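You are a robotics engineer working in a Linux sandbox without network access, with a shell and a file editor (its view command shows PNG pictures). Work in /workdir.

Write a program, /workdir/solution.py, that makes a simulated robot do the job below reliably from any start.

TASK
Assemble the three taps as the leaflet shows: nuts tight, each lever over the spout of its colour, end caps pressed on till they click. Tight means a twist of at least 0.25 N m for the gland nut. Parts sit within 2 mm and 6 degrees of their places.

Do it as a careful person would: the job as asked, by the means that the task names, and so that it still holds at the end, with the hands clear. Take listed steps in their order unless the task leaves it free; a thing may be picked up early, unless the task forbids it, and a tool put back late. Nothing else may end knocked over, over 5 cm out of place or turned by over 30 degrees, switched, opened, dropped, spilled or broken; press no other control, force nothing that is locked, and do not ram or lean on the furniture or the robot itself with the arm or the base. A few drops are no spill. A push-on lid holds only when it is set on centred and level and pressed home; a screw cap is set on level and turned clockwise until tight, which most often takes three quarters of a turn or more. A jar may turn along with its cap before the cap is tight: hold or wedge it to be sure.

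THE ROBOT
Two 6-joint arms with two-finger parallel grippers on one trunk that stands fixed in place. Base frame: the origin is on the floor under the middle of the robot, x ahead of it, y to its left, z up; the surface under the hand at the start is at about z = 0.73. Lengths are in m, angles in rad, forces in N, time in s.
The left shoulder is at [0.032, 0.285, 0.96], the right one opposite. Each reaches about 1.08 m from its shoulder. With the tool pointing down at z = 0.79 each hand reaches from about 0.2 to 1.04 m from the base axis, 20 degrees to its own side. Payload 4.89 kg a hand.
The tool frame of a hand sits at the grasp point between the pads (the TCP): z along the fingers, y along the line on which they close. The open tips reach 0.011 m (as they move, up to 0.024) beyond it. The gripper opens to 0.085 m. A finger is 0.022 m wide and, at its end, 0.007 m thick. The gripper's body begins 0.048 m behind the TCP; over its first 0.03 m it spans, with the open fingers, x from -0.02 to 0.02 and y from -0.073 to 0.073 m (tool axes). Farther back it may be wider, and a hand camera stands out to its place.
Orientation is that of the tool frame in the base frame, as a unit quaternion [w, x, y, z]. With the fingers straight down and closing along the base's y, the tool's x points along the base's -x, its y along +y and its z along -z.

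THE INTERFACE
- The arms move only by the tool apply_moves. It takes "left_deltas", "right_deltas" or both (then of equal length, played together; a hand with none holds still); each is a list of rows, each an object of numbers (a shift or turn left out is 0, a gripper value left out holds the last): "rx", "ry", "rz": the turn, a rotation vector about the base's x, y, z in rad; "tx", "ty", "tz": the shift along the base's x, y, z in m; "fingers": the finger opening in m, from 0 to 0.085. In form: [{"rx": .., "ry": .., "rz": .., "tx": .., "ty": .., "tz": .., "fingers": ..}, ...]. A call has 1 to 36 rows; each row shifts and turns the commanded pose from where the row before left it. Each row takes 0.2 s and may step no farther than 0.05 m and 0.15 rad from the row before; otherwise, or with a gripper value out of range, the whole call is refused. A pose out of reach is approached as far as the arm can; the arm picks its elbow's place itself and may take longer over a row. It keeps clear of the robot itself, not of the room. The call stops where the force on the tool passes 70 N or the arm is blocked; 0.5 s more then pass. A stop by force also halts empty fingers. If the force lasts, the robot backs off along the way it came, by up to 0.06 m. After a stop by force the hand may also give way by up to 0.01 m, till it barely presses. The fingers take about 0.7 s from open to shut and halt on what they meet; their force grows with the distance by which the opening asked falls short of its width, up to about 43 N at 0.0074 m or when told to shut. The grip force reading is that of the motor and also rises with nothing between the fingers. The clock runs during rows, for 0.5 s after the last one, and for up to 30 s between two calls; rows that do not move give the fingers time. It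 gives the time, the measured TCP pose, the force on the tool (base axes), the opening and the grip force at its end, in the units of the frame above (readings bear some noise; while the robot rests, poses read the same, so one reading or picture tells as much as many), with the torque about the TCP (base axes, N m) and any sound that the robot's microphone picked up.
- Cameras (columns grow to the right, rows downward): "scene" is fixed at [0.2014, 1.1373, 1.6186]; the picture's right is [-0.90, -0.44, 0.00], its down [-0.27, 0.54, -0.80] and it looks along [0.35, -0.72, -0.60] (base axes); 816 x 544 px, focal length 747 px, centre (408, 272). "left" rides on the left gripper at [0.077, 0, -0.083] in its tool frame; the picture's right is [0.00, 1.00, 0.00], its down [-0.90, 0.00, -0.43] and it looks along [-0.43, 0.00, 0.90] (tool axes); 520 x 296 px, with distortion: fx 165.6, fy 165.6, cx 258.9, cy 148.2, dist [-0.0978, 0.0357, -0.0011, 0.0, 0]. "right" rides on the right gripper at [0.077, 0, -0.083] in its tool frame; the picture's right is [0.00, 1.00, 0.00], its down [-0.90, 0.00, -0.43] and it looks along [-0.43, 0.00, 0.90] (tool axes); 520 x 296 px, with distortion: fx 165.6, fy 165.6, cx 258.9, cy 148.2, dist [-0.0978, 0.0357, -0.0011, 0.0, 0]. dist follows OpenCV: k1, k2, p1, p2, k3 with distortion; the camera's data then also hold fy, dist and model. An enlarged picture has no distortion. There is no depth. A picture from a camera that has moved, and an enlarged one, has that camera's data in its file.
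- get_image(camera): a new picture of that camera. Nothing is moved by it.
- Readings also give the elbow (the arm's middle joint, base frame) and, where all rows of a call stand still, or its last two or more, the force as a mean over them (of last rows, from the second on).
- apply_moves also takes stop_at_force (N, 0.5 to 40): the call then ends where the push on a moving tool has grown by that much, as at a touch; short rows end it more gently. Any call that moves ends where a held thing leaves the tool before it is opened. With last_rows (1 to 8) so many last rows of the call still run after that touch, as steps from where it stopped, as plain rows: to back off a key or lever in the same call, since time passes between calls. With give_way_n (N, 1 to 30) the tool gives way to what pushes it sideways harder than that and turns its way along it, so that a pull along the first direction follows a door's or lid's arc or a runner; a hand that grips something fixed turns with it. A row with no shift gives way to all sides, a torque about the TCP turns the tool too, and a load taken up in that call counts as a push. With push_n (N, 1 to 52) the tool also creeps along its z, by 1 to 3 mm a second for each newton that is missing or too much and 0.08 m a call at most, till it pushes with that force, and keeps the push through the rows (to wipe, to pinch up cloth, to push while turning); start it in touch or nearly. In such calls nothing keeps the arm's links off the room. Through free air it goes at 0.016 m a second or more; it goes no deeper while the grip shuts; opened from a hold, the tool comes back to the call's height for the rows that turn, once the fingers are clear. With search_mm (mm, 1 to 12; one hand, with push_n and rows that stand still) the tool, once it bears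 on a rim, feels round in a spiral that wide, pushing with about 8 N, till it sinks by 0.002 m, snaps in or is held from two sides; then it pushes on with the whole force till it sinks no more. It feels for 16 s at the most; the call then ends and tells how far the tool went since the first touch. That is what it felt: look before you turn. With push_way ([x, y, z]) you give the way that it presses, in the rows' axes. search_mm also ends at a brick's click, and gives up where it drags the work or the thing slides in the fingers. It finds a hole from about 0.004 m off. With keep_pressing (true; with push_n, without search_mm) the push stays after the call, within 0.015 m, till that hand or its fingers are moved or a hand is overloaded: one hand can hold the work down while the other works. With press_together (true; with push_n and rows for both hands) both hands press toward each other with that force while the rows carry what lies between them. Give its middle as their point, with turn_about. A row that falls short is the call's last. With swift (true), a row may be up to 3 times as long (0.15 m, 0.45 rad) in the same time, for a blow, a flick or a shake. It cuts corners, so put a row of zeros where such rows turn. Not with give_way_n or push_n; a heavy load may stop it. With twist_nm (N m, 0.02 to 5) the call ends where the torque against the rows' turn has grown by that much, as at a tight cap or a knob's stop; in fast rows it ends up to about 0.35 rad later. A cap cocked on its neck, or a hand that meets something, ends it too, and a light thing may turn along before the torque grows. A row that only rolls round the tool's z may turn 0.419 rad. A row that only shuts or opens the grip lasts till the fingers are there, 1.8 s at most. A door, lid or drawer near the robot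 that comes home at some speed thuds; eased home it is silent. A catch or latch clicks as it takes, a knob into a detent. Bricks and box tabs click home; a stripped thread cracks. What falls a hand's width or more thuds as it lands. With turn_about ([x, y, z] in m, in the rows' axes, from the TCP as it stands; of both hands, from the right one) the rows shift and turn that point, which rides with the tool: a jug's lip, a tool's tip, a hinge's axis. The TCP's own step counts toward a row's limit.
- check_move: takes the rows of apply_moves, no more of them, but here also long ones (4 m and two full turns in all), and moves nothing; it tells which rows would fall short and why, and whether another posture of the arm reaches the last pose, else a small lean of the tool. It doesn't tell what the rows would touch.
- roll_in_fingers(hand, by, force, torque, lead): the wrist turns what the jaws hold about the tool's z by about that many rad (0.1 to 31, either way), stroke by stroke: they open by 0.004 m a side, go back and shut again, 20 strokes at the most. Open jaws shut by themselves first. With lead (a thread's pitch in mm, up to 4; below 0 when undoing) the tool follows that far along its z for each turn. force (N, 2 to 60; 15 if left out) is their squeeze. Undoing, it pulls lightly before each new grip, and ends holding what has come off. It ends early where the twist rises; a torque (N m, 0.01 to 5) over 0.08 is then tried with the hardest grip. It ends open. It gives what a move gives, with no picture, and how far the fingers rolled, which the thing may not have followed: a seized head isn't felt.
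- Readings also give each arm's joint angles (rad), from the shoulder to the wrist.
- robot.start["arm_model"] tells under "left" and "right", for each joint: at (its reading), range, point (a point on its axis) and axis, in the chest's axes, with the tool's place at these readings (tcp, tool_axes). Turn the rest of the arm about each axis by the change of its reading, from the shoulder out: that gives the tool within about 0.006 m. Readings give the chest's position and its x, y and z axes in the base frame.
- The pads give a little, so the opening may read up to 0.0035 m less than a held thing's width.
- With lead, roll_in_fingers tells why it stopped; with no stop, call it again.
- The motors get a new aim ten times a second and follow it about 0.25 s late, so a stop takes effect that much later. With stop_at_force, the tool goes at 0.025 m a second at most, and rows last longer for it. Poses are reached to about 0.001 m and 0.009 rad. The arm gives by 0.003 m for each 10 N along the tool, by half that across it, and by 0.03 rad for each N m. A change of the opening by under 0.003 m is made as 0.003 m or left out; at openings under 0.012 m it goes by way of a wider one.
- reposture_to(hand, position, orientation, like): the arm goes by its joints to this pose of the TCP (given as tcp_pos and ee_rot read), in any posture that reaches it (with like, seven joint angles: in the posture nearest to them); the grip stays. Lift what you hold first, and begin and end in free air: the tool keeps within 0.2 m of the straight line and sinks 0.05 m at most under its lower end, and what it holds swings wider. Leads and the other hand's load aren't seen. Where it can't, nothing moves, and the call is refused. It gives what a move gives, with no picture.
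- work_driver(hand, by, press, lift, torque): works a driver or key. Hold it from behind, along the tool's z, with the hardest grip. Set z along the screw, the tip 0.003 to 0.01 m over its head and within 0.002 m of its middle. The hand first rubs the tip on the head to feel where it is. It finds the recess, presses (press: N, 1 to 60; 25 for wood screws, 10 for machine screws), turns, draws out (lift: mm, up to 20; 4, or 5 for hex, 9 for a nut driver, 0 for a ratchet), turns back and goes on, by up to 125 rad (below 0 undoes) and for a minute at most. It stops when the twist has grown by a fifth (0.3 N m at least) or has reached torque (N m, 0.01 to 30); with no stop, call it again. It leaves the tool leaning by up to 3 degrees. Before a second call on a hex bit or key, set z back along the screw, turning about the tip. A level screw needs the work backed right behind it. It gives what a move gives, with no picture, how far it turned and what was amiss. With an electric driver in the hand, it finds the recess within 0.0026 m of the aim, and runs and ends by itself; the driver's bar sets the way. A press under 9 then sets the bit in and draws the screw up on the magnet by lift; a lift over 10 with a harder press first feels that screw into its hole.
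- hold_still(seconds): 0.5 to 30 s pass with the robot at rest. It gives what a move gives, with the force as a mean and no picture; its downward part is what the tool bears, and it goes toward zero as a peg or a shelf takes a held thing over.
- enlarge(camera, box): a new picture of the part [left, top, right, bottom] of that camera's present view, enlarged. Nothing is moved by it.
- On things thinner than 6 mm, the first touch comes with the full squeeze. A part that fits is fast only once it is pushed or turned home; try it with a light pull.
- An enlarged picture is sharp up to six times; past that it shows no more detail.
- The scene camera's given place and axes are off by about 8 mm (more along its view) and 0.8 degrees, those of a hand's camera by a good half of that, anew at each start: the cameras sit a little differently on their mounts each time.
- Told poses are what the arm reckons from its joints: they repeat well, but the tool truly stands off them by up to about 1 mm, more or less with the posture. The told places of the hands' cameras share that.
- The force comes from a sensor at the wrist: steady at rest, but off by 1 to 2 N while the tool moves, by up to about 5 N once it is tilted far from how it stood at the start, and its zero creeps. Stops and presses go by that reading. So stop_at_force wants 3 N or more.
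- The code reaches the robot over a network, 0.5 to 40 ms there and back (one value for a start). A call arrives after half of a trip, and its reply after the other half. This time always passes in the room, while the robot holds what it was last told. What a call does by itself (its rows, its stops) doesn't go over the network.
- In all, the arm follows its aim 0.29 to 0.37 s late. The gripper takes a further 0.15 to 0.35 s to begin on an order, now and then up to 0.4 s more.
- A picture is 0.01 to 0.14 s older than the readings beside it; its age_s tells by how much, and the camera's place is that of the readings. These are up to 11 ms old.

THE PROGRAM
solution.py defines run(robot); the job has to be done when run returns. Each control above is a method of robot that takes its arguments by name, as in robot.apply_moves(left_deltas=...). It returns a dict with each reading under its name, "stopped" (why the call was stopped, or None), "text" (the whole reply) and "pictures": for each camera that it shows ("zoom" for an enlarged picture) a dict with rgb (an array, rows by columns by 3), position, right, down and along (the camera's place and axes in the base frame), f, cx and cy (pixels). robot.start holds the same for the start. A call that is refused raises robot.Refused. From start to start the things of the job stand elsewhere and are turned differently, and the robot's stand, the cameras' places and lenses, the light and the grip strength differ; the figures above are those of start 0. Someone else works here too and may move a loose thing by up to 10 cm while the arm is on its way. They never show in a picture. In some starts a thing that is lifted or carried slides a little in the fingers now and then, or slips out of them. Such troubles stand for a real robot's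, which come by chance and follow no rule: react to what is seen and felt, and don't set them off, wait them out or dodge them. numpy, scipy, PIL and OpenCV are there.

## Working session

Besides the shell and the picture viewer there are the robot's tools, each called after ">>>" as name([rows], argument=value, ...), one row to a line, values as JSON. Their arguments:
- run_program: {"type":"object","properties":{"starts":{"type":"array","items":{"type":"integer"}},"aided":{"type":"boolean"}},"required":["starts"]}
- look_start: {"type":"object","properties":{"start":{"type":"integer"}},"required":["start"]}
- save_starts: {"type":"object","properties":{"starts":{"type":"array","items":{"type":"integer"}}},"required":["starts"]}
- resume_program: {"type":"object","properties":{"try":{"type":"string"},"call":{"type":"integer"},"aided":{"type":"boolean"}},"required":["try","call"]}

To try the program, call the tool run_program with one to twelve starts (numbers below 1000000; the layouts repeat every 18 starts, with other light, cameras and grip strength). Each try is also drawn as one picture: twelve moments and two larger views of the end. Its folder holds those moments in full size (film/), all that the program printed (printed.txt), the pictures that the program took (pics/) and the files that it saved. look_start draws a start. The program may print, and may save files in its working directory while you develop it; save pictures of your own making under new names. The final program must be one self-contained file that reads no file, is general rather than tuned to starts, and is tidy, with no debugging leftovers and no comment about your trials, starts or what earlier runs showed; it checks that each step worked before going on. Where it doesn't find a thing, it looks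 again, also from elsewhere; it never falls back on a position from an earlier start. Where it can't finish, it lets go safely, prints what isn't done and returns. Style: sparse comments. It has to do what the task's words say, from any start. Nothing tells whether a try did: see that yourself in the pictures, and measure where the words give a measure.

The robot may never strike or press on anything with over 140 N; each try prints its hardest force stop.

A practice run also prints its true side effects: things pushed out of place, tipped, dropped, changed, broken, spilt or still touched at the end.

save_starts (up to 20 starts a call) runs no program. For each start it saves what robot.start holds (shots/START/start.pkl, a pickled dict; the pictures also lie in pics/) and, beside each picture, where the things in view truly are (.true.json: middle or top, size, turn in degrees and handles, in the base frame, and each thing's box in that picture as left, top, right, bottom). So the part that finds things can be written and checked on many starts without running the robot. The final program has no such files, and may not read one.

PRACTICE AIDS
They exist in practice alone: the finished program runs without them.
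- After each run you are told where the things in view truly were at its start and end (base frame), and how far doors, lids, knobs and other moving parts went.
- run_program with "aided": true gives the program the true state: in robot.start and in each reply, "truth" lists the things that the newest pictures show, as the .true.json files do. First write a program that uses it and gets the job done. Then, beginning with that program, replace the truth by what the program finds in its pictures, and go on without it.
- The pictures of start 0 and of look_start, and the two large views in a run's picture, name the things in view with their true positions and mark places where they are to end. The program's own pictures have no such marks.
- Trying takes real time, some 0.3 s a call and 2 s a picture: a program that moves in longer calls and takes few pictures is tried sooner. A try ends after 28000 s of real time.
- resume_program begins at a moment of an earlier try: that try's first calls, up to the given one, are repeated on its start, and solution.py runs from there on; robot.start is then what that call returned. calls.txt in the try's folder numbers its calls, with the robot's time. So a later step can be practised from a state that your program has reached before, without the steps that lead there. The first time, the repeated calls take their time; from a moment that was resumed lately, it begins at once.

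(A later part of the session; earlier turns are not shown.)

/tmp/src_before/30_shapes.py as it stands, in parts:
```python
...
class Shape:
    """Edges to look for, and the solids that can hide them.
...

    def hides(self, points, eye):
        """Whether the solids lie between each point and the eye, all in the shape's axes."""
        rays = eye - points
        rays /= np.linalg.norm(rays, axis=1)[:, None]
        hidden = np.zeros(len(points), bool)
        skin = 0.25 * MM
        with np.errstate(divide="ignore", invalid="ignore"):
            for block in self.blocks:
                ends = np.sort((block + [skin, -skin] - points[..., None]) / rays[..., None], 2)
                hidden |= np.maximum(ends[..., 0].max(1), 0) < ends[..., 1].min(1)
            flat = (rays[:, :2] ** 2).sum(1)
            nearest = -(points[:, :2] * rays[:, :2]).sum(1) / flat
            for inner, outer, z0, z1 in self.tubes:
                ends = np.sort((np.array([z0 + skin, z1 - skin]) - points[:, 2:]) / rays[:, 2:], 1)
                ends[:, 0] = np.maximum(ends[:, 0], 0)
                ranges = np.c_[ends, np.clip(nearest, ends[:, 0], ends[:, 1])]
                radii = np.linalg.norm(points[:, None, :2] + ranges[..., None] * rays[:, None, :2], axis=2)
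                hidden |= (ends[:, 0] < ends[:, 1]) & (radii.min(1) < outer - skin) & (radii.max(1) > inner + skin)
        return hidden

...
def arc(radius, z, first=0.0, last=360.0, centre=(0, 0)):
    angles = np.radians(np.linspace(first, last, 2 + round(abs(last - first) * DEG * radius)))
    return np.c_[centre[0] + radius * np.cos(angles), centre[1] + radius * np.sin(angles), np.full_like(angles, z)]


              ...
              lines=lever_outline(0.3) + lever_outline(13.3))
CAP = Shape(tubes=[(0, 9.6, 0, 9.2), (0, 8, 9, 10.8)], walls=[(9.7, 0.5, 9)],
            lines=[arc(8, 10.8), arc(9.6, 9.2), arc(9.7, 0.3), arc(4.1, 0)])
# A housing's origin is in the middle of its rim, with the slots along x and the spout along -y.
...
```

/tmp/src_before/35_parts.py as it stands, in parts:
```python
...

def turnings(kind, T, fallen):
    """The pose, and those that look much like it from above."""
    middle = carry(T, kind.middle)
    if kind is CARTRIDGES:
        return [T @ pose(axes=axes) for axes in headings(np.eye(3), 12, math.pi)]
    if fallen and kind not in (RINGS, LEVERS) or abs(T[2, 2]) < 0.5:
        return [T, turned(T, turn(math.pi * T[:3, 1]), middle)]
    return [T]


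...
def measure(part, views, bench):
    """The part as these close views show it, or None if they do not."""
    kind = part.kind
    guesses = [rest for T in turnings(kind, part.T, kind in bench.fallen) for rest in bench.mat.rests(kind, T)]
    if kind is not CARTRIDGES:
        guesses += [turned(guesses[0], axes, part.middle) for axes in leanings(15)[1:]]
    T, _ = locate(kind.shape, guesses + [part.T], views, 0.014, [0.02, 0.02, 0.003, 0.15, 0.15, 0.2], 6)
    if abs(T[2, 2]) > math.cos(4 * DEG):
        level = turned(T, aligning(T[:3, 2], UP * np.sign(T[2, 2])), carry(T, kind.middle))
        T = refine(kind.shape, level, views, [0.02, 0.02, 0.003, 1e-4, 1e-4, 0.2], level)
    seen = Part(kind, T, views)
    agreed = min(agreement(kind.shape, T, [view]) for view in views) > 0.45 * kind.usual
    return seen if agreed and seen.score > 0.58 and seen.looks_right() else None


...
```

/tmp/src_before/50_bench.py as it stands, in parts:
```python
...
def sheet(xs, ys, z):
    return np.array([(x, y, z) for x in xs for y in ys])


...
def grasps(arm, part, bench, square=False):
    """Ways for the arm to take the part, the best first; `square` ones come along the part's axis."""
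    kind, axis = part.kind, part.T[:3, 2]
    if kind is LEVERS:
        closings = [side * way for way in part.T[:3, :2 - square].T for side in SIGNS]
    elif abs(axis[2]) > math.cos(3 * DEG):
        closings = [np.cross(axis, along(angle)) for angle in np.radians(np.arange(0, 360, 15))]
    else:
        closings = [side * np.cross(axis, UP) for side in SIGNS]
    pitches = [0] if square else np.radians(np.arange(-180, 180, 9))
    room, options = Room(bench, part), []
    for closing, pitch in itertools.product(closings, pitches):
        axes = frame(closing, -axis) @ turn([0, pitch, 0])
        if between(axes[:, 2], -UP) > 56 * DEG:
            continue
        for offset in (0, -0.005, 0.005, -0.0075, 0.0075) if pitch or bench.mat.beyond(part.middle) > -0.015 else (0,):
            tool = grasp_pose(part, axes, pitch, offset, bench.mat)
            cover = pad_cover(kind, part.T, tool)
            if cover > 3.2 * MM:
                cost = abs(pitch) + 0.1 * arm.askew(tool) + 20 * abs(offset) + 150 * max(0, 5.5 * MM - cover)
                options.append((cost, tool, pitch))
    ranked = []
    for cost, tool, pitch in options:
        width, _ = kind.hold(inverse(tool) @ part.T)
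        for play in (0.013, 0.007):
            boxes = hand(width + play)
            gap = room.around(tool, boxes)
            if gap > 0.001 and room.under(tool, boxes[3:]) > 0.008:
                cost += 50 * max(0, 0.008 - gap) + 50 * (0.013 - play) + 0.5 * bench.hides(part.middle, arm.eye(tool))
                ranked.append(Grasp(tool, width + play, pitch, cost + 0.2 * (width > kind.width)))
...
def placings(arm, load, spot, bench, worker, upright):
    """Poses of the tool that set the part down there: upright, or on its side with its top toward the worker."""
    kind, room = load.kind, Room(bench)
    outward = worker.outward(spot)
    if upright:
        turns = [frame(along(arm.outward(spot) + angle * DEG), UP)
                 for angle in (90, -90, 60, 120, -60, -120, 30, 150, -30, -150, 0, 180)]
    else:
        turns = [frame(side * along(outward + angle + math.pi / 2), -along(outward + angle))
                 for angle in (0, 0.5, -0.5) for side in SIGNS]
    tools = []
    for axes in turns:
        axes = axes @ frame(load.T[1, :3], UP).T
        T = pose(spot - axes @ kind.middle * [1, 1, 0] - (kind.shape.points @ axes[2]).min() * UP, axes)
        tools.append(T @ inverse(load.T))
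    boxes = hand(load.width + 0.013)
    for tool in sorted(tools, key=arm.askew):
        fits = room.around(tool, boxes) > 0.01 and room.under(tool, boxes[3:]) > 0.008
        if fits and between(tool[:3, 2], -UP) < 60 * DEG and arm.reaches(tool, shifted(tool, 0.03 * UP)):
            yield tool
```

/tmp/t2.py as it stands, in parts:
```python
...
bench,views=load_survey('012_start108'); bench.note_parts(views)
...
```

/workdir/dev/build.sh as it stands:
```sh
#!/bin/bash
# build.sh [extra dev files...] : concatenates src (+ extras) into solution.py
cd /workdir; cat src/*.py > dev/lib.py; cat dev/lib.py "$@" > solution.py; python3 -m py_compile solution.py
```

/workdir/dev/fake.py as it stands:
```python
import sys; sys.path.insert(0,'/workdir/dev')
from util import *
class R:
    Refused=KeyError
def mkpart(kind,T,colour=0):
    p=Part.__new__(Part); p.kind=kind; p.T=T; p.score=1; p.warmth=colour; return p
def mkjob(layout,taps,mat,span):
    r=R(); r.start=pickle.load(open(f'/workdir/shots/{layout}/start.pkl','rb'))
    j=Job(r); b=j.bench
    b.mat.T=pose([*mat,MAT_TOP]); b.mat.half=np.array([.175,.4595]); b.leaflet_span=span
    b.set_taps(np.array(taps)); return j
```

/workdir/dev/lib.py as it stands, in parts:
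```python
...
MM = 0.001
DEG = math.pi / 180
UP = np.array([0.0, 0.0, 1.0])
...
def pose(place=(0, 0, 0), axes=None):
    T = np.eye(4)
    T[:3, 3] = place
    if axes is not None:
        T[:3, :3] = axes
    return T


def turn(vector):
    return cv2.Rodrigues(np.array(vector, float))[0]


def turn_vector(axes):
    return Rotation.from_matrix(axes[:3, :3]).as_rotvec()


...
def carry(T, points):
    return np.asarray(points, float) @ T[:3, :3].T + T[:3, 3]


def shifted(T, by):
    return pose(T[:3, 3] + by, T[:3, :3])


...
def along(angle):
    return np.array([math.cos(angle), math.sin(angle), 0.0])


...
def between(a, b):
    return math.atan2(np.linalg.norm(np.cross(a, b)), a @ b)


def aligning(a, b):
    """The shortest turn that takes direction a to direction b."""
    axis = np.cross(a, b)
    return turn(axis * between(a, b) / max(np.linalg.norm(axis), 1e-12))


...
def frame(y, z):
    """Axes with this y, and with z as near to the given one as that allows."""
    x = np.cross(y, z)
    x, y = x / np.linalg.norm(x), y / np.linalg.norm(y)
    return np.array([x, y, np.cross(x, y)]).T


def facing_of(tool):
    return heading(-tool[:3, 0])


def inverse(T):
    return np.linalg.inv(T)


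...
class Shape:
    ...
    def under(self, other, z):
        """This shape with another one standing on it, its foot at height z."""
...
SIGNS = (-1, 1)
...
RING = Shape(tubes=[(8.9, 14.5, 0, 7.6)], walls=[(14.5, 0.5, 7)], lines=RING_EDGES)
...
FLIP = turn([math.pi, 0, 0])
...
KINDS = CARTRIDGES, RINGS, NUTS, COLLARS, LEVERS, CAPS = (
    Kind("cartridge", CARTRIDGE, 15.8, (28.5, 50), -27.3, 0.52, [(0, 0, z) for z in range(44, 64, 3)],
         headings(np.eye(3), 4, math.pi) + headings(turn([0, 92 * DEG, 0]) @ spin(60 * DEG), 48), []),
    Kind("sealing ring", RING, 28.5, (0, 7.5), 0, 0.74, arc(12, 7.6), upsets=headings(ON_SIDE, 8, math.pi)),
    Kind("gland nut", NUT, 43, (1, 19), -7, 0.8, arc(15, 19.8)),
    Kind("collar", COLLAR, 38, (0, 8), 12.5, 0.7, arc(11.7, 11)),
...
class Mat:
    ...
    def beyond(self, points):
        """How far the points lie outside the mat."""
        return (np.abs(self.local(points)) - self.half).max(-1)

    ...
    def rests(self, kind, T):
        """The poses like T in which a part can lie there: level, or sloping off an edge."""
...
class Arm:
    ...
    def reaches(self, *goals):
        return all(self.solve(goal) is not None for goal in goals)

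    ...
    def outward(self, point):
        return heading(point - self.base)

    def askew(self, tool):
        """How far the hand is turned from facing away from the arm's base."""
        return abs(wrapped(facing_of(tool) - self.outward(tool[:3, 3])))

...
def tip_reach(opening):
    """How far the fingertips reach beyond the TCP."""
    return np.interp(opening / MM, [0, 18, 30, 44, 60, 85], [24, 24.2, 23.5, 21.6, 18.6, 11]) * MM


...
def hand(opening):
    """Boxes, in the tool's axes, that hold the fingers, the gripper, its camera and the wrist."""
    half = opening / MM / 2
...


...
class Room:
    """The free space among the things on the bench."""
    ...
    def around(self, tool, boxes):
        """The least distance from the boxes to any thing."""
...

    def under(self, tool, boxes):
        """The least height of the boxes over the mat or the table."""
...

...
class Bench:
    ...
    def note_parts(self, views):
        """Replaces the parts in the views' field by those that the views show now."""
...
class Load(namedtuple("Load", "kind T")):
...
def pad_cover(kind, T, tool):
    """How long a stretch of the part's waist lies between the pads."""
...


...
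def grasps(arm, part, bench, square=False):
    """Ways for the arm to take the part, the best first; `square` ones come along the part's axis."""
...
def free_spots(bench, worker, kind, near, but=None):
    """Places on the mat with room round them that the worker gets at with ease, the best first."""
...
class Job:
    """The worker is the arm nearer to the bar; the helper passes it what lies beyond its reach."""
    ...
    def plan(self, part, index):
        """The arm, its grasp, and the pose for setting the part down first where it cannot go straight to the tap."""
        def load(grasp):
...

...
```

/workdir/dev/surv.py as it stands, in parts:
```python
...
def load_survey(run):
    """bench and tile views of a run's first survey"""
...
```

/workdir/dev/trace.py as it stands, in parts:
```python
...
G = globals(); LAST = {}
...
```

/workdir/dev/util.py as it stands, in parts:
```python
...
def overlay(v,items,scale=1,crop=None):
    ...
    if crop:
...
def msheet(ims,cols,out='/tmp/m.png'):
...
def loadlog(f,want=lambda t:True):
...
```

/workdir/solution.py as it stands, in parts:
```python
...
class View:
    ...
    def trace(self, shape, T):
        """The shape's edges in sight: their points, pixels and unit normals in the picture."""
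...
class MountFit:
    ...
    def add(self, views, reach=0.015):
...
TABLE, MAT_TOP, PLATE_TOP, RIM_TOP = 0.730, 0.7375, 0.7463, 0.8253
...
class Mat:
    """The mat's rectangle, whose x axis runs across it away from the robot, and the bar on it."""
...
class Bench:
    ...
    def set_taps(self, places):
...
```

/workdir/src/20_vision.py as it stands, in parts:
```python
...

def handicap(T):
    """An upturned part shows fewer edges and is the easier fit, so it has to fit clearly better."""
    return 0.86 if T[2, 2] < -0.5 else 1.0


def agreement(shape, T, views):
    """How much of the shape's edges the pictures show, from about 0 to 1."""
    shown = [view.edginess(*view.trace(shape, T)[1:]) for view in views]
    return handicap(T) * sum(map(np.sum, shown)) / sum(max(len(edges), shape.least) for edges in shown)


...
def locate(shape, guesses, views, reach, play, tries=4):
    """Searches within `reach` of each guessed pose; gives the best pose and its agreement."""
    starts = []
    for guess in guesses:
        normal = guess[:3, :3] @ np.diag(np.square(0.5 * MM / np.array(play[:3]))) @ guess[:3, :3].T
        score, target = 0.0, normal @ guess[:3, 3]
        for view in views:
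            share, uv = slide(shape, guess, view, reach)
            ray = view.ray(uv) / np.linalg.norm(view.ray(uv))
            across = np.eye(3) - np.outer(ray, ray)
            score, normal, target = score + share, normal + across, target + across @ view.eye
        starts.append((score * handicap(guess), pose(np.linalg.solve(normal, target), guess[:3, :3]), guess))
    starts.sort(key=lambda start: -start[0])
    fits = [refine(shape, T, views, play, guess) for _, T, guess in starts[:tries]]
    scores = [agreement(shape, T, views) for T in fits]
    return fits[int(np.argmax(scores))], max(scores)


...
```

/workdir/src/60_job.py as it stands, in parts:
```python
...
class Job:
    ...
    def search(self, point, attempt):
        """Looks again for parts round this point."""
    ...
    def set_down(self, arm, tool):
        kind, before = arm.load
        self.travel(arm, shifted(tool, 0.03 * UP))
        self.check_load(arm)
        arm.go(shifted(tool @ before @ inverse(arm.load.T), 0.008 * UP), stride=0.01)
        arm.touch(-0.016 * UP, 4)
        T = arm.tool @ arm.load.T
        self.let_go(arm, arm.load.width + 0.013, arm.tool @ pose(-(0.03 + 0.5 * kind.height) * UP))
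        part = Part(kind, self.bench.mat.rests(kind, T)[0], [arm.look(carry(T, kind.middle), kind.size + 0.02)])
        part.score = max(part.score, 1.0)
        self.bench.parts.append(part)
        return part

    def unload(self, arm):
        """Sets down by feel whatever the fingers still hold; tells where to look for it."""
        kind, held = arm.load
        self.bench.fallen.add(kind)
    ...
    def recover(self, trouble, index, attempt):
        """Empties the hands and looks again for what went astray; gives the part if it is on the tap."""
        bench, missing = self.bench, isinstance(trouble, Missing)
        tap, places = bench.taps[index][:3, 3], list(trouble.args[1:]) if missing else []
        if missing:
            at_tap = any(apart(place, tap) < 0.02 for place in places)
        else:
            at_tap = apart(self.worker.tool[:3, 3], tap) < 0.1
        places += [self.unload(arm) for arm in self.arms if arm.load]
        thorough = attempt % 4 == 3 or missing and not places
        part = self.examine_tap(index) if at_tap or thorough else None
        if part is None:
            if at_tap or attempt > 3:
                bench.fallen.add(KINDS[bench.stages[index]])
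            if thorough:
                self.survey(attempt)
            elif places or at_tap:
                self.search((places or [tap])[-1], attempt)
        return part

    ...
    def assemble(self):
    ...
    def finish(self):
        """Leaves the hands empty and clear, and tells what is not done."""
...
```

```bash
cd /workdir && python3 - <<'E'
p='src/20_vision.py'; s=open(p).read()
s=s.replace('''def handicap(T):
    """An upturned part shows fewer edges and is the easier fit, so it has to fit clearly better."""
    return 0.86 if T[2, 2] < -0.5 else 1.0


''','')
s=s.replace("return handicap(T) * sum(","return shape.handicap(T) * sum(").replace("score * handicap(guess)","score * shape.handicap(guess)")
open(p,'w').write(s)
p='src/30_shapes.py'; s=open(p).read()
s=s.replace('''    def hides(self, points, eye):
''','''    def handicap(self, T):
        """An upturned nut or collar shows fewer edges and is the easier fit, so it has to fit clearly better."""
        return 0.86 if T[2, 2] < -0.5 and self is not CAP else 1.0

    def hides(self, points, eye):
''')
s=s.replace('''CAP = Shape(tubes=[(0, 9.6, 0, 9.2), (0, 8, 9, 10.8)], walls=[(9.7, 0.5, 9)],
            lines=[arc(8, 10.8), arc(9.6, 9.2), arc(9.7, 0.3), arc(4.1, 0)])''','''CAP = Shape(tubes=[(0, 9.5, 0, 9.2), (0, 8, 9, 10.8)], walls=[(9.6, 0.5, 9)],
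            lines=[arc(8, 10.8), arc(9.6, 9.2), arc(9.3, 0), arc(4.05, 0)])''')
open(p,'w').write(s)
p='src/35_parts.py'; s=open(p).read()
s=s.replace('''def turnings(kind, T, fallen):''','''def turnings(kind, T, flips=True):''')
s=s.replace('''    if fallen and kind not in (RINGS, LEVERS) or''','''    if flips and kind not in (RINGS, LEVERS) or''')
s=s.replace("turnings(kind, part.T, kind in bench.fallen)","turnings(kind, part.T)")
open(p,'w').write(s)
E
dev/build.sh dev/trace.py; cat /tmp/t2.py | head -40; grep -n "sealing ring\|TROUBLE\|find_bar\|parts:" runs/018_start137/trace.txt | head -50 | cut -c1-200
```

```text
import sys; sys.path.insert(0,'/workdir/dev')
from surv import *
from fake import *
bench,views=load_survey('012_start108'); bench.note_parts(views)
r=R(); r.start=pickle.load(open('/workdir/shots/0/start.pkl','rb')); j=Job(r); j.bench=bench
for p in bench.parts:
    if p.score<0.75: continue
    t=time.time(); pl=j.plan(p,0)
    print(p.kind.name,(p.middle*1000).round(),'None' if pl is None else (pl[0].side,round(pl[1].pitch/DEG),round(pl[1].opening*1000),round(pl[1].cost,2),pl[2] is not None),'%.1fs'%(time.time()-t))
2:    37 find_bar True (array([816.8, 299.1, 825.6]), 4.1, ['white', 'orange', 'blue'], array([  0.3,  43.5, -29.7]))
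4:    68 parts: 10 mat [852.9 187.5] [352.8 917.2] leaflet [-270.  200.]
5:    68      sealing ring [851.3 118.2 740.5] tilt1 yaw-0 s1.10 w0.02 sh0.47
16:   128 parts: 23 mat [855.6 189.2] [349.9 918.7] leaflet [-270.  200.]
22:   128      sealing ring [847.5 120.4 741.1] tilt0 yaw0 s1.15 w0.01 sh0.54
23:   128      sealing ring [992.9 490.4 741. ] tilt0 yaw0 s1.09 w-0.02 sh0.46
24:   128      sealing ring [1036.9  441.2  736.3] tilt30 yaw-0 s0.82 w-0.07 sh0.19
99:   334 MOUNT sealing ring 0  real 479 cpu 119
100:   339   measured sealing ring [847.6 120.8 741.2] tilt0 yaw0 s1.08 w-0.09 sh0.52 [0.84, 0.76] moved 0.4 
114:   366 MOUNT sealing ring 1  real 508 cpu 121
115:   374   measured sealing ring [992.6 490.8 741.4] tilt0 yaw0 s0.99 w-0.08 sh0.44 [0.84, 0.63] moved 0.5 
124:   395   set down left sealing ring [850.7 479.5 741.2] tilt0 yaw5 s1.00 w-0.11 sh0.38
125:   398   measured sealing ring [851.6 479.6 741.4] tilt0 yaw5 s0.93 w-0.08 sh0.43 [0.71, 0.66] moved 0.9 
137:   427 MOUNT sealing ring 2  real 565 cpu 129
138:   427 TROUBLE Missing('the sealing ring cannot be taken where it lies', array([1. , 0.4, 0.7])) 
140:   434 parts: 16 mat [855.6 189.2] [349.9 918.7] leaflet [-270.  200.]
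141:   434      sealing ring [1037.3  440.6  735. ] tilt24 yaw-0 s0.88 w-0.10 sh0.22
157:   434 MOUNT sealing ring 2  real 586 cpu 142
158:   455   measured sealing ring [1035.3  441.1  738.5] tilt28 yaw-0 s0.90 w-0.09 sh0.19 [0.82, 0.51] moved 2.3 
159:   455 TROUBLE Missing('the sealing ring cannot be taken where it lies', array([1. , 0.4, 0.7])) 
161:   467 parts: 16 mat [855.6 189.2] [349.9 918.7] leaflet [-270.  200.]
162:   467      sealing ring [1037.8  440.8  733.9] tilt24 yaw-0 s0.88 w-0.08 sh0.22
178:   467 MOUNT sealing ring 2  real 627 cpu 163
179:   492   measured sealing ring [1035.5  441.2  739.2] tilt28 yaw-0 s0.93 w-0.09 sh0.21 [0.82, 0.55] moved 2.6 
180:   492 TROUBLE Missing('the sealing ring cannot be taken where it lies', array([1. , 0.4, 0.7])) 
182:   506 parts: 17 mat [855.6 189.2] [349.9 918.7] leaflet [-270.  200.]
183:   506      sealing ring [1037.7  441.3  734.6] tilt24 yaw-0 s0.85 w-0.08 sh0.20
200:   506 MOUNT sealing ring 2  real 664 cpu 181
201:   506 TROUBLE Missing('the sealing ring cannot be taken where it lies', array([1. , 0.4, 0.7])) 
203:   526 MOUNT sealing ring 2 perched real 673 cpu 182
241:   825 TROUBLE Missing('the gland nut is not where it was', array([0.8, 0.6, 0.7])) 
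243:   833 parts: 15 mat [855.6 189.2] [349.9 918.7] leaflet [-270.  200.]
244:   833      sealing ring [1037.7  441.3  734.6] tilt24 yaw-0 s0.85 w-0.08 sh0.20
```

```bash
cd /workdir && cat > /tmp/r11.py <<'E'
import sys; sys.path.insert(0,'/workdir/dev')
from surv import *
from fake import *
bench,views=load_survey('018_start137'); bench.note_parts(views)
r=R(); r.start=pickle.load(open('/workdir/shots/11/start.pkl','rb')); j=Job(r); j.bench=bench
print(bench.leaflet_span, bench.mat.T[:3,3], bench.mat.half)
bench.stages=[2,2,1]
L=[x for x in loadlog('/workdir/runs/018_start137/log.pkl',lambda t:t.startswith('measure sealing')) if x[2][0,3]>1.02]
msheet([overlay(v,[(RING,x[2])]) for x in L[:2] for v in x[3]],2)
bench.parts=[p for p in bench.parts if p.kind not in (RINGS,CARTRIDGES)]
pickle.dump((bench.mat.T,bench.mat.half,bench.leaflet_span,[T[:3,3] for T in bench.taps],[(KINDS.index(p.kind),p.T) for p in bench.parts],[x[2] for x in L]),open('/tmp/r11.pkl','wb'))
for x in L:
    p=mkpart(RINGS,x[2]); print(p.middle,p.T[:3,2],bench.mat.beyond(p.middle))
    g=list(grasps(j.worker,p,bench)); print(len(g),[(round(q.pitch/DEG),round(q.cost,2),round(facing_of(q.tool)/DEG)) for q in g])
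E
python3 /tmp/r11.py
```

```text
(-0.2699999999999996, 0.20000000000000043) [0.86 0.19 0.74] [0.17 0.46]
[1.04 0.44 0.74] [0.46 0.   0.89] 0.004950096248990843
5 [(-45, 0.94, 0), (-54, 1.04, 0), (-54, 1.09, 0), (-63, 1.2, 0), (-63, 1.25, 0)]
[1.04 0.44 0.74] [0.47 0.   0.88] 0.005103357921398516
5 [(-45, 0.94, 0), (-54, 1.04, 0), (-54, 1.09, 0), (-63, 1.2, 0), (-63, 1.25, 0)]
```

View /tmp/m.png

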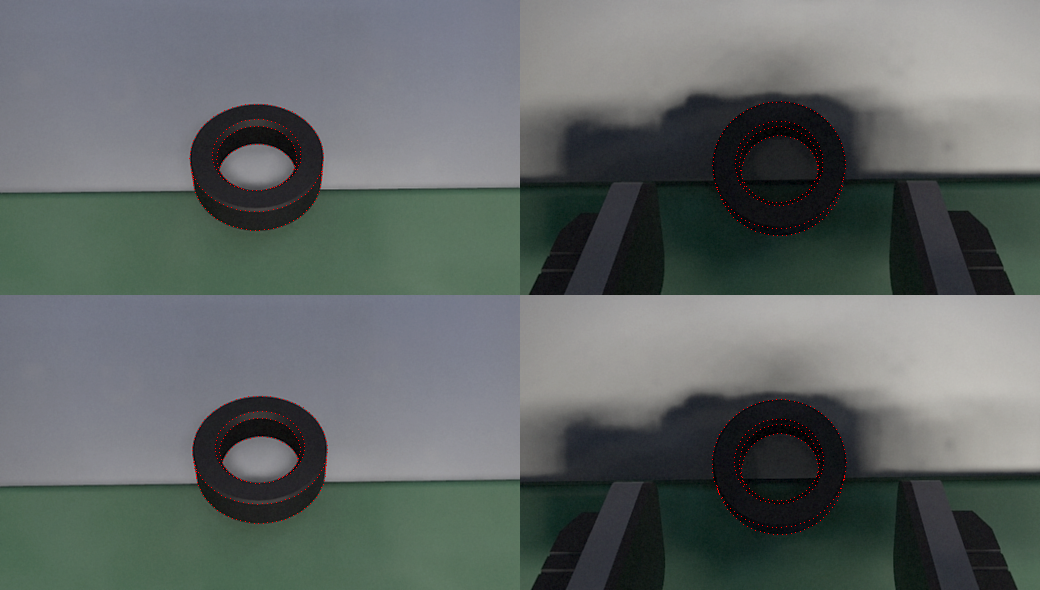

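```bash
cd /workdir && cat > /tmp/r11b.py <<'E'
import sys; sys.path.insert(0,'/workdir/dev')
from fake import *
mT,half,span,taps,parts,Ts=pickle.load(open('/tmp/r11.pkl','rb'))
j=mkjob(11,taps,mT[:2,3],span); b=j.bench; b.mat.T=mT; b.stages=[2,2,1]
b.parts=[mkpart(KINDS[k],T) for k,T in parts]
p=mkpart(RINGS,Ts[0]); b.parts.append(p)
print(j.plan(p,2))
spots=free_spots(b,j.worker,RINGS,p.middle,p); print(spots[:24:2,:2].T)
for g in grasps(j.worker,p,b):
    load=Load(RINGS,inverse(g.tool)@p.T)
    print('pitch',g.pitch/DEG,load.T[:3,3]*1000,'cover',pad_cover(RINGS,p.T,g.tool)*1000)
    spot=spots[0]; arm=j.worker; room=Room(b); kind=RINGS
    for angle in (90,-90,60,120,-60,-120,30,150,0,180):
        axes=frame(along(arm.outward(spot) + angle * DEG), UP)@ frame(load.T[1, :3], UP).T
        T = pose(spot - axes @ kind.middle * [1, 1, 0] - (kind.shape.points @ axes[2]).min() * UP, axes)
        tool=T@inverse(load.T); boxes=hand(load.width+.013)
        print('   ',angle,'around %.3f under %.3f tips %.4f'%(room.around(tool,boxes),room.under(tool,boxes[3:]),room.under(tool,boxes[:1])),'lean %.0f'%(between(tool[:3,2],-UP)/DEG),arm.reaches(tool))
    break
E
python3 /tmp/r11b.py; sed -n 140,200p runs/018_start137/trace.txt | cut -c1-150
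```

```text
None
[[0.81 0.85 0.89 0.85 0.89 0.87 0.81 0.83 0.81 0.85 0.89 0.89]
 [0.46 0.46 0.46 0.48 0.48 0.5  0.44 0.44 0.48 0.44 0.54 0.44]]
pitch -45.0 [10.15  0.   20.07] cover 7.5
    90 around 0.000 under -0.006 tips -0.0038 lean 45 True
    -90 around 0.045 under -0.006 tips -0.0038 lean 45 False
    60 around 0.000 under -0.006 tips -0.0038 lean 45 True
    120 around 0.000 under -0.006 tips -0.0038 lean 45 True
    -60 around 0.041 under -0.006 tips -0.0038 lean 45 False
    -120 around 0.009 under -0.006 tips -0.0038 lean 45 False
    30 around 0.000 under -0.006 tips -0.0038 lean 45 True
    150 around 0.000 under -0.015 tips -0.0038 lean 45 True
    0 around 0.000 under -0.006 tips -0.0038 lean 45 True
    180 around 0.000 under -0.015 tips -0.0038 lean 45 True
   434 parts: 16 mat [855.6 189.2] [349.9 918.7] leaflet [-270.  200.]
   434      sealing ring [1037.3  440.6  735. ] tilt24 yaw-0 s0.88 w-0.10 sh0.22
   434      gland nut [690.5 410.5 746.8] tilt0 yaw-0 s1.13 w0.36 sh2.95
   434      gland nut [759.6 579.9 746.6] tilt0 yaw-0 s1.09 w0.35 sh1.24
   434      gland nut [690.8 530.3 747.2] tilt0 yaw-0 s1.07 w0.36 sh2.23
   434      collar [ 821.7 -235.8  742.8] tilt0 yaw0 s1.11 w-0.11 sh0.89
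   434      collar [ 984.7 -140.6  742.6] tilt0 yaw-0 s1.08 w-0.17 sh1.58
   434      collar [1001.3  -30.5  742.5] tilt0 yaw-0 s1.04 w-0.18 sh2.21
   434      lever [ 938.2 -225.   742.8] tilt1 yaw59 s1.13 w0.47 sh1.85
   434      lever [853.6  -2.4 743.1] tilt1 yaw147 s1.10 w-0.31 sh1.64
   434      lever [ 852.7 -106.2  743.6] tilt1 yaw-90 s1.06 w-0.02 sh2.40
   434      lever [1063.3  803.3  745.9] tilt16 yaw-76 s0.69 w-0.07 sh0.31
   434      lever [650.8 737.7 739.2] tilt9 yaw-156 s0.62 w-0.14 sh0.43
   434      lever [1038.3   31.2  743.2] tilt30 yaw-171 s0.61 w-0.05 sh1.11
   434      end cap [ 741.6 -174.9  742.4] tilt0 yaw-0 s0.85 w-0.01 sh1.26
   434      end cap [771.9  95.7 742.5] tilt0 yaw0 s0.83 w0.04 sh1.58
   434      end cap [ 746.5 -106.3  742.5] tilt0 yaw-0 s0.76 w-0.05 sh1.65
   434 MOUNT sealing ring 2  real 586 cpu 142
   455   measured sealing ring [1035.3  441.1  738.5] tilt28 yaw-0 s0.90 w-0.09 sh0.19 [0.82, 0.51] moved 2.3 
   455 TROUBLE Missing('the sealing ring cannot be taken where it lies', array([1. , 0.4, 0.7])) 
   455 SEARCH [1035.3  441.1  738.5] 1
   467 parts: 16 mat [855.6 189.2] [349.9 918.7] leaflet [-270.  200.]
   467      sealing ring [1037.8  440.8  733.9] tilt24 yaw-0 s0.88 w-0.08 sh0.22
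   467      gland nut [690.5 410.5 746.8] tilt0 yaw-0 s1.13 w0.36 sh2.95
   467      gland nut [759.6 579.9 746.6] tilt0 yaw-0 s1.09 w0.35 sh1.24
   467      gland nut [690.8 530.3 747.2] tilt0 yaw-0 s1.07 w0.36 sh2.23
   467      collar [ 821.7 -235.8  742.8] tilt0 yaw0 s1.11 w-0.11 sh0.89
   467      collar [ 984.7 -140.6  742.6] tilt0 yaw-0 s1.08 w-0.17 sh1.58
   467      collar [1001.3  -30.5  742.5] tilt0 yaw-0 s1.04 w-0.18 sh2.21
   467      lever [ 938.2 -225.   742.8] tilt1 yaw59 s1.13 w0.47 sh1.85
   467      lever [853.6  -2.4 743.1] tilt1 yaw147 s1.10 w-0.31 sh1.64
   467      lever [ 852.7 -106.2  743.6] tilt1 yaw-90 s1.06 w-0.02 sh2.40
   467      lever [1063.3  803.3  745.9] tilt16 yaw-76 s0.69 w-0.07 sh0.31
   467      lever [650.8 737.7 739.2] tilt9 yaw-156 s0.62 w-0.14 sh0.43
   467      lever [1038.3   31.2  743.2] tilt30 yaw-171 s0.61 w-0.05 sh1.11
   467      end cap [ 741.6 -174.9  742.4] tilt0 yaw-0 s0.85 w-0.01 sh1.26
   467      end cap [771.9  95.7 742.5] tilt0 yaw0 s0.83 w0.04 sh1.58
   467      end cap [ 746.5 -106.3  742.5] tilt0 yaw-0 s0.76 w-0.05 sh1.65
   467 MOUNT sealing ring 2  real 627 cpu 163
   492   measured sealing ring [1035.5  441.2  739.2] tilt28 yaw-0 s0.93 w-0.09 sh0.21 [0.82, 0.55] moved 2.6 
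   492 TROUBLE Missing('the sealing ring cannot be taken where it lies', array([1. , 0.4, 0.7])) 
   492 SEARCH [1035.5  441.2  739.2] 2
   506 parts: 17 mat [855.6 189.2] [349.9 918.7] leaflet [-270.  200.]
   506      sealing ring [1037.7  441.3  734.6] tilt24 yaw-0 s0.85 w-0.08 sh0.20
   506      gland nut [690.5 410.5 746.8] tilt0 yaw-0 s1.13 w0.36 sh2.95
   506      gland nut [759.6 579.9 746.6] tilt0 yaw-0 s1.09 w0.35 sh1.24
   506      gland nut [690.8 530.3 747.2] tilt0 yaw-0 s1.07 w0.36 sh2.23
   506      collar [ 821.7 -235.8  742.8] tilt0 yaw0 s1.11 w-0.11 sh0.89
   506      collar [ 984.7 -140.6  742.6] tilt0 yaw-0 s1.08 w-0.17 sh1.58
   506      collar [1001.3  -30.5  742.5] tilt0 yaw-0 s1.04 w-0.18 sh2.21
   506      lever [ 938.2 -225.   742.8] tilt1 yaw59 s1.13 w0.47 sh1.85
   506      lever [853.6  -2.4 743.1] tilt1 yaw147 s1.10 w-0.31 sh1.64
   506      lever [ 852.7 -106.2  743.6] tilt1 yaw-90 s1.06 w-0.02 sh2.40
   506      lever [1063.3  803.3  745.9] tilt16 yaw-76 s0.69 w-0.07 sh0.31
   506      lever [650.8 737.7 739.2] tilt9 yaw-156 s0.62 w-0.14 sh0.43
   506      lever [1038.3   31.2  743.2] tilt30 yaw-171 s0.61 w-0.05 sh1.11
   506      lever [1168.5  446.1  737. ] tilt0 yaw-120 s0.61 w-0.03 sh0.31
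   506      end cap [ 741.6 -174.9  742.4] tilt0 yaw-0 s0.85 w-0.01 sh1.26
   506      end cap [771.9  95.7 742.5] tilt0 yaw0 s0.83 w0.04 sh1.58
   506      end cap [ 746.5 -106.3  742.5] tilt0 yaw-0 s0.76 w-0.05 sh1.65
   506 MOUNT sealing ring 2  real 664 cpu 181
```

```bash
cd /workdir && python3 - <<'E'
p='src/50_bench.py'; s=open(p).read()
s=s.replace('''        closings = [side * np.cross(axis, UP) for side in SIGNS]
''','''        closings = [side * turn(axis * swivel * DEG) @ np.cross(axis, UP) for side in SIGNS for swivel in (0, 18, -18)]
''')
s=s.replace('''                cost = abs(pitch) + 0.1 * arm.askew(tool) + 20 * abs(offset) + 150 * max(0, 5.5 * MM - cover)
                options.append((cost, tool, pitch))
''','''                cost = abs(pitch) + 0.1 * arm.askew(tool) + 3 * abs(axes[2, 1]) + 20 * abs(offset)
                options.append((cost + 150 * max(0, 5.5 * MM - cover), tool, pitch))
''')
a=s.index("    tools = []\n    for axes in turns:"); b=s.index("    boxes = hand(load.width + 0.013)")
s=s[:a]+'''    tools = []
    for relief in (0, 0.3, 0.55) if upright and kind is not CARTRIDGES else (0,):  # a flat part falls level by itself
        some = []
        for axes in turns:
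            axes = axes @ frame(load.T[1, :3], UP).T
            axes = turn(relief * turn_vector(aligning(axes @ load.T[2, :3], -UP))) @ axes
            T = pose(spot - axes @ kind.middle * [1, 1, 0] - (kind.shape.points @ axes[2]).min() * UP, axes)
            some.append(T @ inverse(load.T))
        tools += sorted(some, key=arm.askew)
'''+s[b:]
s=s.replace("    for tool in sorted(tools, key=arm.askew):\n        fits =","    for tool in tools:\n        fits =")
open(p,'w').write(s)
E
dev/build.sh dev/trace.py; cat > /tmp/r11c.py <<'E'
import sys; sys.path.insert(0,'/workdir/dev')
from fake import *
mT,half,span,taps,parts,Ts=pickle.load(open('/tmp/r11.pkl','rb'))
j=mkjob(11,taps,mT[:2,3],span); b=j.bench; b.mat.T=mT; b.stages=[2,2,1]
b.parts=[mkpart(KINDS[k],T) for k,T in parts]
def show(p):
    b.parts.append(p); t=time.time(); pl=j.plan(p,2); b.parts.pop()
    if pl is None: print(p.kind.name,p.middle,'NONE %.1fs'%(time.time()-t)); return
    arm,g,tool=pl; held=inverse(g.tool)@p.T
    s='%s %s tilt %.0f: %s pitch %.0f facing %.0f lean %.0f cover %.1f cost %.2f'%(p.kind.name,p.middle,p.tilt/DEG,arm.side,g.pitch/DEG,facing_of(g.tool)/DEG,between(g.tool[:3,2],-UP)/DEG,pad_cover(p.kind,p.T,g.tool)*1e3,g.cost)
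    if tool is not None:
        T=tool@held; s+=' -> %s tilt %.0f tool lean %.0f tips %.1f'%(T[:3,3],between(T[:3,2],UP)/DEG,between(tool[:3,2],-UP)/DEG,Room(b).under(tool,hand(.03)[:1])*1e3)
    print(s,'%.1fs'%(time.time()-t))
    if tool is not None and between(T[:3,2],UP)>1: show(mkpart(p.kind,b.mat.rests(p.kind,T)[0]))
show(mkpart(RINGS,Ts[0]))
for kind in (CAPS,COLLARS,NUTS):
  for xy in ((0.75,0.0),(0.72,-0.3),(0.97,0.55),(0.95,-0.18)):
    show(mkpart(kind,b.mat.rests(kind,pose([*xy,0],FLIP))[0]))
E
python3 /tmp/r11c.py
```

```text
sealing ring [1.04 0.44 0.74] tilt 28: left pitch -45 facing 0 lean 17 cover 7.5 cost 0.94 -> [0.81 0.46 0.74] tilt 14 tool lean 31 tips -0.8 0.8s
end cap [ 0.75 -0.    0.74] tilt 180: right pitch -126 facing 105 lean 54 cover 8.2 cost 2.48 -> [0.73 0.16 0.75] tilt 90 tool lean 36 tips -4.2 4.6s
end cap [0.73 0.16 0.75] tilt 90: left pitch 72 facing -50 lean 18 cover 9.0 cost 1.31 -> [0.74 0.02 0.75] tilt 90 tool lean 18 tips 1.4 1.1s
end cap [0.73 0.02 0.75] tilt 90: right pitch -36 facing 149 lean 54 cover 9.0 cost 0.93 -> [ 0.75 -0.    0.74] tilt 11 tool lean 25 tips -5.8 1.1s
end cap [ 0.72 -0.3   0.74] tilt 180: right pitch -126 facing 45 lean 54 cover 8.2 cost 2.41 -> [ 0.73 -0.05  0.75] tilt 90 tool lean 36 tips -4.2 4.2s
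end cap [ 0.73 -0.04  0.75] tilt 90: right pitch -36 facing 117 lean 54 cover 9.0 cost 0.88 -> [0.73 0.   0.74] tilt 11 tool lean 25 tips -5.8 0.7s
end cap [0.97 0.55 0.74] tilt 180: left pitch -126 facing 120 lean 54 cover 8.2 cost 2.54 -> [0.82 0.46 0.75] tilt 90 tool lean 36 tips -4.2 1.8s
end cap [0.81 0.46 0.75] tilt 90: left pitch -36 facing 154 lean 54 cover 9.0 cost 0.99 -> [0.83 0.48 0.74] tilt 11 tool lean 25 tips -5.8 0.7s
end cap [ 0.95 -0.18  0.74] tilt 180: right pitch -126 facing 135 lean 54 cover 5.0 cost 2.58 -> [ 0.73 -0.03  0.75] tilt 90 tool lean 36 tips 0.1 12.1s
end cap [ 0.73 -0.02  0.75] tilt 90: right pitch -36 facing 118 lean 54 cover 9.0 cost 0.88 -> [0.73 0.02 0.74] tilt 11 tool lean 25 tips -5.8 0.7s
collar [ 0.75 -0.    0.74] tilt 180: left pitch -126 facing -105 lean 54 cover 6.5 cost 2.43 -> [0.73 0.16 0.76] tilt 90 tool lean 36 tips 7.1 3.8s
collar [0.73 0.16 0.76] tilt 90: left pitch 54 facing -50 lean 36 cover 7.8 cost 1.42 -> [0.73 0.02 0.74] tilt 0 tool lean 54 tips -16.5 1.2s
collar [ 0.72 -0.3   0.74] tilt 180: right pitch -126 facing 45 lean 54 cover 6.5 cost 2.36 -> [ 0.73 -0.01  0.76] tilt 90 tool lean 36 tips 7.1 2.6s
collar [ 0.73 -0.    0.76] tilt 90: right pitch -36 facing 119 lean 54 cover 8.0 cost 0.78 -> [0.73 0.04 0.74] tilt 0 tool lean 36 tips -9.1 1.2s
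collar [0.97 0.55 0.74] tilt 180: left pitch -126 facing 120 lean 54 cover 6.5 cost 2.49 -> [0.82 0.44 0.76] tilt 90 tool lean 36 tips 7.1 2.9s
collar [0.81 0.44 0.76] tilt 90: left pitch -45 facing -150 lean 45 cover 8.0 cost 1.14 -> [0.85 0.48 0.74] tilt 14 tool lean 31 tips -5.0 1.2s
collar [ 0.95 -0.18  0.74] tilt 180: right pitch 144 facing 45 lean 36 cover 7.5 cost 2.67 -> [ 0.73 -0.01  0.76] tilt 90 tool lean 54 tips 3.5 10.3s
collar [ 0.73 -0.    0.76] tilt 90: right pitch -36 facing 119 lean 54 cover 8.0 cost 0.78 -> [0.73 0.04 0.74] tilt 0 tool lean 36 tips -9.1 1.0s
gland nut [ 0.75 -0.    0.75] tilt 180: right pitch -126 facing 120 lean 54 cover 8.0 cost 2.35 -> [0.74 0.15 0.76] tilt 90 tool lean 36 tips 13.8 4.2s
gland nut [0.73 0.16 0.76] tilt 90: left pitch 54 facing -50 lean 36 cover 12.8 cost 1.41 -> [0.83 0.46 0.74] tilt 16 tool lean 38 tips -6.4 1.4s
gland nut [ 0.72 -0.3   0.74] tilt 180: right pitch -126 facing 60 lean 54 cover 8.0 cost 2.28 -> [ 0.74 -0.01  0.76] tilt 90 tool lean 36 tips 13.8 3.5s
gland nut [ 0.73 -0.    0.76] tilt 90: right pitch -36 facing 119 lean 54 cover 18.0 cost 0.78 -> [ 0.73 -0.04  0.74] tilt 20 tool lean 16 tips 0.9 1.1s
gland nut [0.97 0.55 0.75] tilt 180: left pitch -126 facing 120 lean 54 cover 8.0 cost 2.39 -> [0.82 0.44 0.76] tilt 90 tool lean 36 tips 13.8 2.4s
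gland nut [0.81 0.44 0.76] tilt 90: left pitch -36 facing 153 lean 54 cover 18.0 cost 0.89 -> [0.85 0.48 0.74] tilt 0 tool lean 36 tips -6.9 1.0s
gland nut [ 0.95 -0.18  0.75] tilt 180: right pitch 144 facing 45 lean 36 cover 12.2 cost 2.57 -> [ 0.74 -0.01  0.76] tilt 90 tool lean 54 tips 9.9 9.6s
gland nut [ 0.73 -0.    0.76] tilt 90: right pitch -36 facing 119 lean 54 cover 18.0 cost 0.78 -> [ 0.73 -0.04  0.74] tilt 20 tool lean 16 tips 0.9 1.5s
```

```bash
cd /workdir && python3 - <<'E'
p='src/50_bench.py'; s=open(p).read()
s=s.replace('''                cost = abs(pitch) + 0.1 * arm.askew(tool) + 3 * abs(axes[2, 1]) + 20 * abs(offset)
                options.append((cost + 150 * max(0, 5.5 * MM - cover), tool, pitch))
''','''                corners = carry(inverse(part.T) @ tool, sheet((-0.011, 0.011), (0,), tip_reach(kind.width)))
                overhang = max(0, -corners[:, 2].min()) * (abs(pitch) < 60 * DEG)
                cost = abs(pitch) + 0.1 * arm.askew(tool) + 3 * abs(axes[2, 1]) + 20 * abs(offset) + 50 * overhang
                options.append((cost + 150 * max(0, 5.5 * MM - cover), tool, pitch))
''')
s=s.replace('''    for tool in tools:
        fits =''','''    for tool in tools:
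        tool = shifted(tool, max(0, -room.under(tool, hand(load.width)[:1])) * UP)
        fits =''')
open(p,'w').write(s)
E
dev/build.sh dev/trace.py; sed -i 's/s+=. -> %s tilt %.0f tool lean %.0f tips %.1f.%(T\[:3,3\]/s+=" drop %.1f"%((carry(T,p.kind.shape.points)[:,2].min()-MAT_TOP)*1e3); &/' /tmp/r11c.py; python3 /tmp/r11c.py; grep -n "MOUNT end cap 2" runs/018_start134/trace.txt | head -2; awk '$2>1320 && $2<1335' runs/018_start134/calls.txt
```

```text
sealing ring [1.04 0.44 0.74] tilt 28: left pitch -45 facing 0 lean 17 cover 7.5 cost 1.09 drop 0.8 -> [0.81 0.46 0.74] tilt 14 tool lean 31 tips 0.0 0.7s
end cap [ 0.75 -0.    0.74] tilt 180: right pitch -126 facing 105 lean 54 cover 8.2 cost 2.48 drop 4.2 -> [0.73 0.16 0.75] tilt 90 tool lean 36 tips 0.0 3.6s
end cap [0.73 0.16 0.75] tilt 90: left pitch 72 facing -50 lean 18 cover 9.0 cost 1.31 drop 0.0 -> [0.74 0.02 0.75] tilt 90 tool lean 18 tips 1.4 0.8s
end cap [0.73 0.02 0.75] tilt 90: right pitch -45 facing 149 lean 45 cover 5.5 cost 1.18 drop 0.0 -> [ 0.75 -0.    0.74] tilt 14 tool lean 31 tips 0.3 0.7s
end cap [ 0.72 -0.3   0.74] tilt 180: right pitch -126 facing 45 lean 54 cover 8.2 cost 2.41 drop 4.2 -> [ 0.75 -0.03  0.75] tilt 90 tool lean 36 tips 0.0 3.8s
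end cap [ 0.75 -0.02  0.75] tilt 90: right pitch -45 facing 119 lean 45 cover 5.5 cost 1.13 drop 0.0 -> [0.73 0.   0.74] tilt 14 tool lean 32 tips 0.3 0.7s
end cap [0.97 0.55 0.74] tilt 180: left pitch -126 facing 120 lean 54 cover 8.2 cost 2.54 drop 4.2 -> [0.82 0.46 0.75] tilt 90 tool lean 36 tips 0.0 2.2s
end cap [0.81 0.46 0.75] tilt 90: left pitch -45 facing 154 lean 45 cover 5.5 cost 1.24 drop 0.0 -> [0.85 0.48 0.74] tilt 13 tool lean 32 tips 0.3 0.7s
end cap [ 0.95 -0.18  0.74] tilt 180: right pitch -126 facing 135 lean 54 cover 5.0 cost 2.58 drop 0.0 -> [ 0.73 -0.03  0.75] tilt 90 tool lean 36 tips 0.1 14.8s
end cap [ 0.73 -0.02  0.75] tilt 90: right pitch -45 facing 118 lean 45 cover 5.5 cost 1.13 drop 0.0 -> [0.73 0.02 0.74] tilt 14 tool lean 32 tips 0.3 0.7s
collar [ 0.75 -0.    0.74] tilt 180: left pitch -126 facing -105 lean 54 cover 6.5 cost 2.43 drop 0.0 -> [0.73 0.16 0.76] tilt 90 tool lean 36 tips 7.1 3.5s
collar [0.73 0.16 0.76] tilt 90: left pitch 72 facing -50 lean 18 cover 8.0 cost 1.31 drop 0.0 -> [0.74 0.02 0.76] tilt 90 tool lean 18 tips 6.2 1.2s
collar [0.73 0.02 0.76] tilt 90: right pitch -36 facing 149 lean 54 cover 8.0 cost 1.07 drop 3.1 -> [0.73 0.16 0.74] tilt 0 tool lean 36 tips 0.0 1.1s
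collar [ 0.72 -0.3   0.74] tilt 180: right pitch -126 facing 45 lean 54 cover 6.5 cost 2.36 drop 0.0 -> [ 0.73 -0.01  0.76] tilt 90 tool lean 36 tips 7.1 2.6s
collar [ 0.73 -0.    0.76] tilt 90: right pitch -36 facing 119 lean 54 cover 8.0 cost 1.02 drop 3.1 -> [0.73 0.04 0.74] tilt 0 tool lean 36 tips 0.0 1.2s
collar [0.97 0.55 0.74] tilt 180: left pitch -126 facing 120 lean 54 cover 6.5 cost 2.49 drop 0.0 -> [0.82 0.44 0.76] tilt 90 tool lean 36 tips 7.1 2.1s
collar [0.81 0.44 0.76] tilt 90: left pitch -54 facing -150 lean 36 cover 7.5 cost 1.53 drop 0.4 -> [0.85 0.48 0.74] tilt 16 tool lean 38 tips 0.0 0.9s
collar [ 0.95 -0.18  0.74] tilt 180: right pitch 144 facing 45 lean 36 cover 7.5 cost 2.67 drop 0.0 -> [ 0.73 -0.01  0.76] tilt 90 tool lean 54 tips 3.5 8.9s
collar [ 0.73 -0.    0.76] tilt 90: right pitch -36 facing 119 lean 54 cover 8.0 cost 1.02 drop 3.1 -> [0.73 0.04 0.74] tilt 0 tool lean 36 tips 0.0 1.1s
gland nut [ 0.75 -0.    0.75] tilt 180: right pitch -126 facing 120 lean 54 cover 8.0 cost 2.35 drop 0.0 -> [0.74 0.15 0.76] tilt 90 tool lean 36 tips 13.8 4.3s
gland nut [0.73 0.16 0.76] tilt 90: left pitch 72 facing -50 lean 18 cover 18.0 cost 1.31 drop 0.0 -> [0.84 0.46 0.76] tilt 90 tool lean 18 tips 6.7 1.3s
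gland nut [0.83 0.46 0.76] tilt 90: left pitch 54 facing 3 lean 36 cover 18.0 cost 1.36 drop 0.0 -> [0.87 0.48 0.75] tilt 30 tool lean 24 tips 2.6 0.9s
gland nut [ 0.72 -0.3   0.74] tilt 180: right pitch -126 facing 60 lean 54 cover 8.0 cost 2.28 drop 0.0 -> [ 0.74 -0.01  0.76] tilt 90 tool lean 36 tips 13.8 3.5s
gland nut [ 0.73 -0.    0.76] tilt 90: right pitch -36 facing 119 lean 54 cover 14.0 cost 0.93 drop 0.0 -> [0.73 0.04 0.74] tilt 20 tool lean 16 tips 4.5 1.2s
gland nut [0.97 0.55 0.75] tilt 180: left pitch -126 facing 120 lean 54 cover 8.0 cost 2.39 drop 0.0 -> [0.82 0.44 0.76] tilt 90 tool lean 36 tips 13.8 2.8s
gland nut [0.81 0.44 0.76] tilt 90: left pitch -36 facing 153 lean 54 cover 14.0 cost 1.04 drop 0.0 -> [0.85 0.46 0.74] tilt 20 tool lean 16 tips 4.5 1.0s
gland nut [ 0.95 -0.18  0.75] tilt 180: right pitch 144 facing 45 lean 36 cover 12.2 cost 2.57 drop 0.0 -> [ 0.74 -0.01  0.76] tilt 90 tool lean 54 tips 9.9 9.9s
gland nut [ 0.73 -0.    0.76] tilt 90: right pitch -36 facing 119 lean 54 cover 14.0 cost 0.93 drop 0.0 -> [0.73 0.04 0.74] tilt 20 tool lean 16 tips 4.5 1.6s
385:  1328 MOUNT end cap 2  real 1471 cpu 202
428:  1428 MOUNT end cap 2  real 1555 cpu 215
593 1320.9 s apply_moves
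594 1322.5 s apply_moves
595 1324.6 s apply_moves
596 1326.0 s apply_moves
597 1326.8 s apply_moves
598 1328.1 s apply_moves
599 1328.1 s enlarge
600 1333.6 s apply_moves
601 1333.6 s enlarge
```

```bash
cd /workdir && python3 - <<'E'
p='src/60_job.py'; s=open(p).read()
s=s.replace("            if at_tap or attempt > 3:\n","            if at_tap or thorough:\n")
s=s.replace('''        self.bench.parts.append(part)
        return part

    def unload''','''        self.bench.parts.append(part)
        if part.tilt > 45 * DEG:
            self.bench.fallen.add(kind)
        return part

    def unload''')
open(p,'w').write(s)
E
cat > dev/mkresume.py <<'E'
"""mkresume.py RUN 'stages' [x y ...]: builds solution.py that goes on from a resumed moment (dev only)"""
import sys,re,subprocess
run,stages=sys.argv[1:3]; pts=[float(x) for x in sys.argv[3:]]
tr=open(f'/workdir/runs/{run}/trace.txt').read()
num=lambda s:[float(x)*1e-3 for x in s.split()]
m={}
for side,a,b in re.findall(r'calibrated (\w+) \[(.*?)\] \[(.*?)\]',tr): m[side]=(num(a),num(b))
mat=re.findall(r'mat \[(.*?)\] \[(.*?)\] leaflet \[(.*?)\]',tr)[-1]
col=re.findall(r"find_bar True .*?(\['.*?'\])",tr)[0]
open('/tmp/resume.py','w').write(f'''

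def run(robot):
    mat = Mat(np.array([[0, 0], [1, 1], [0, 1.]])); mat.T = pose([*{num(mat[0])}, MAT_TOP]); mat.half = np.array({num(mat[1])}) / 2
    G['rough_mat'] = lambda p: mat
    job = Job(robot); b = job.bench
    b.leaflet_span = {num(mat[2])}; b.colours = {col}; b.stages = {stages}
    b.set_taps(np.reshape({m['left'][1]}, (3, 3)))
    for arm, mount in zip(job.arms, ({m['left'][0]}, {m['right'][0]})):
        arm.mount[:] = mount; arm.calibrated = True; arm.parked = arm.tool[0, 3] < 0.45
    pts = np.reshape({pts}, (-1, 2))
    def survey(attempt):
        del job.survey
        for p in pts: job.search(np.r_[p, MAT_TOP], 0)
        if not len(pts): job.survey(0)
    job.survey = survey
    try: job.assemble()
    finally: job.finish()
''')
subprocess.run(['/workdir/dev/build.sh','dev/trace.py','/tmp/resume.py'])
E
python3 dev/mkresume.py 018_start134 '[6,6,5]' 0.64 -0.28
```

```text
(no output)
```

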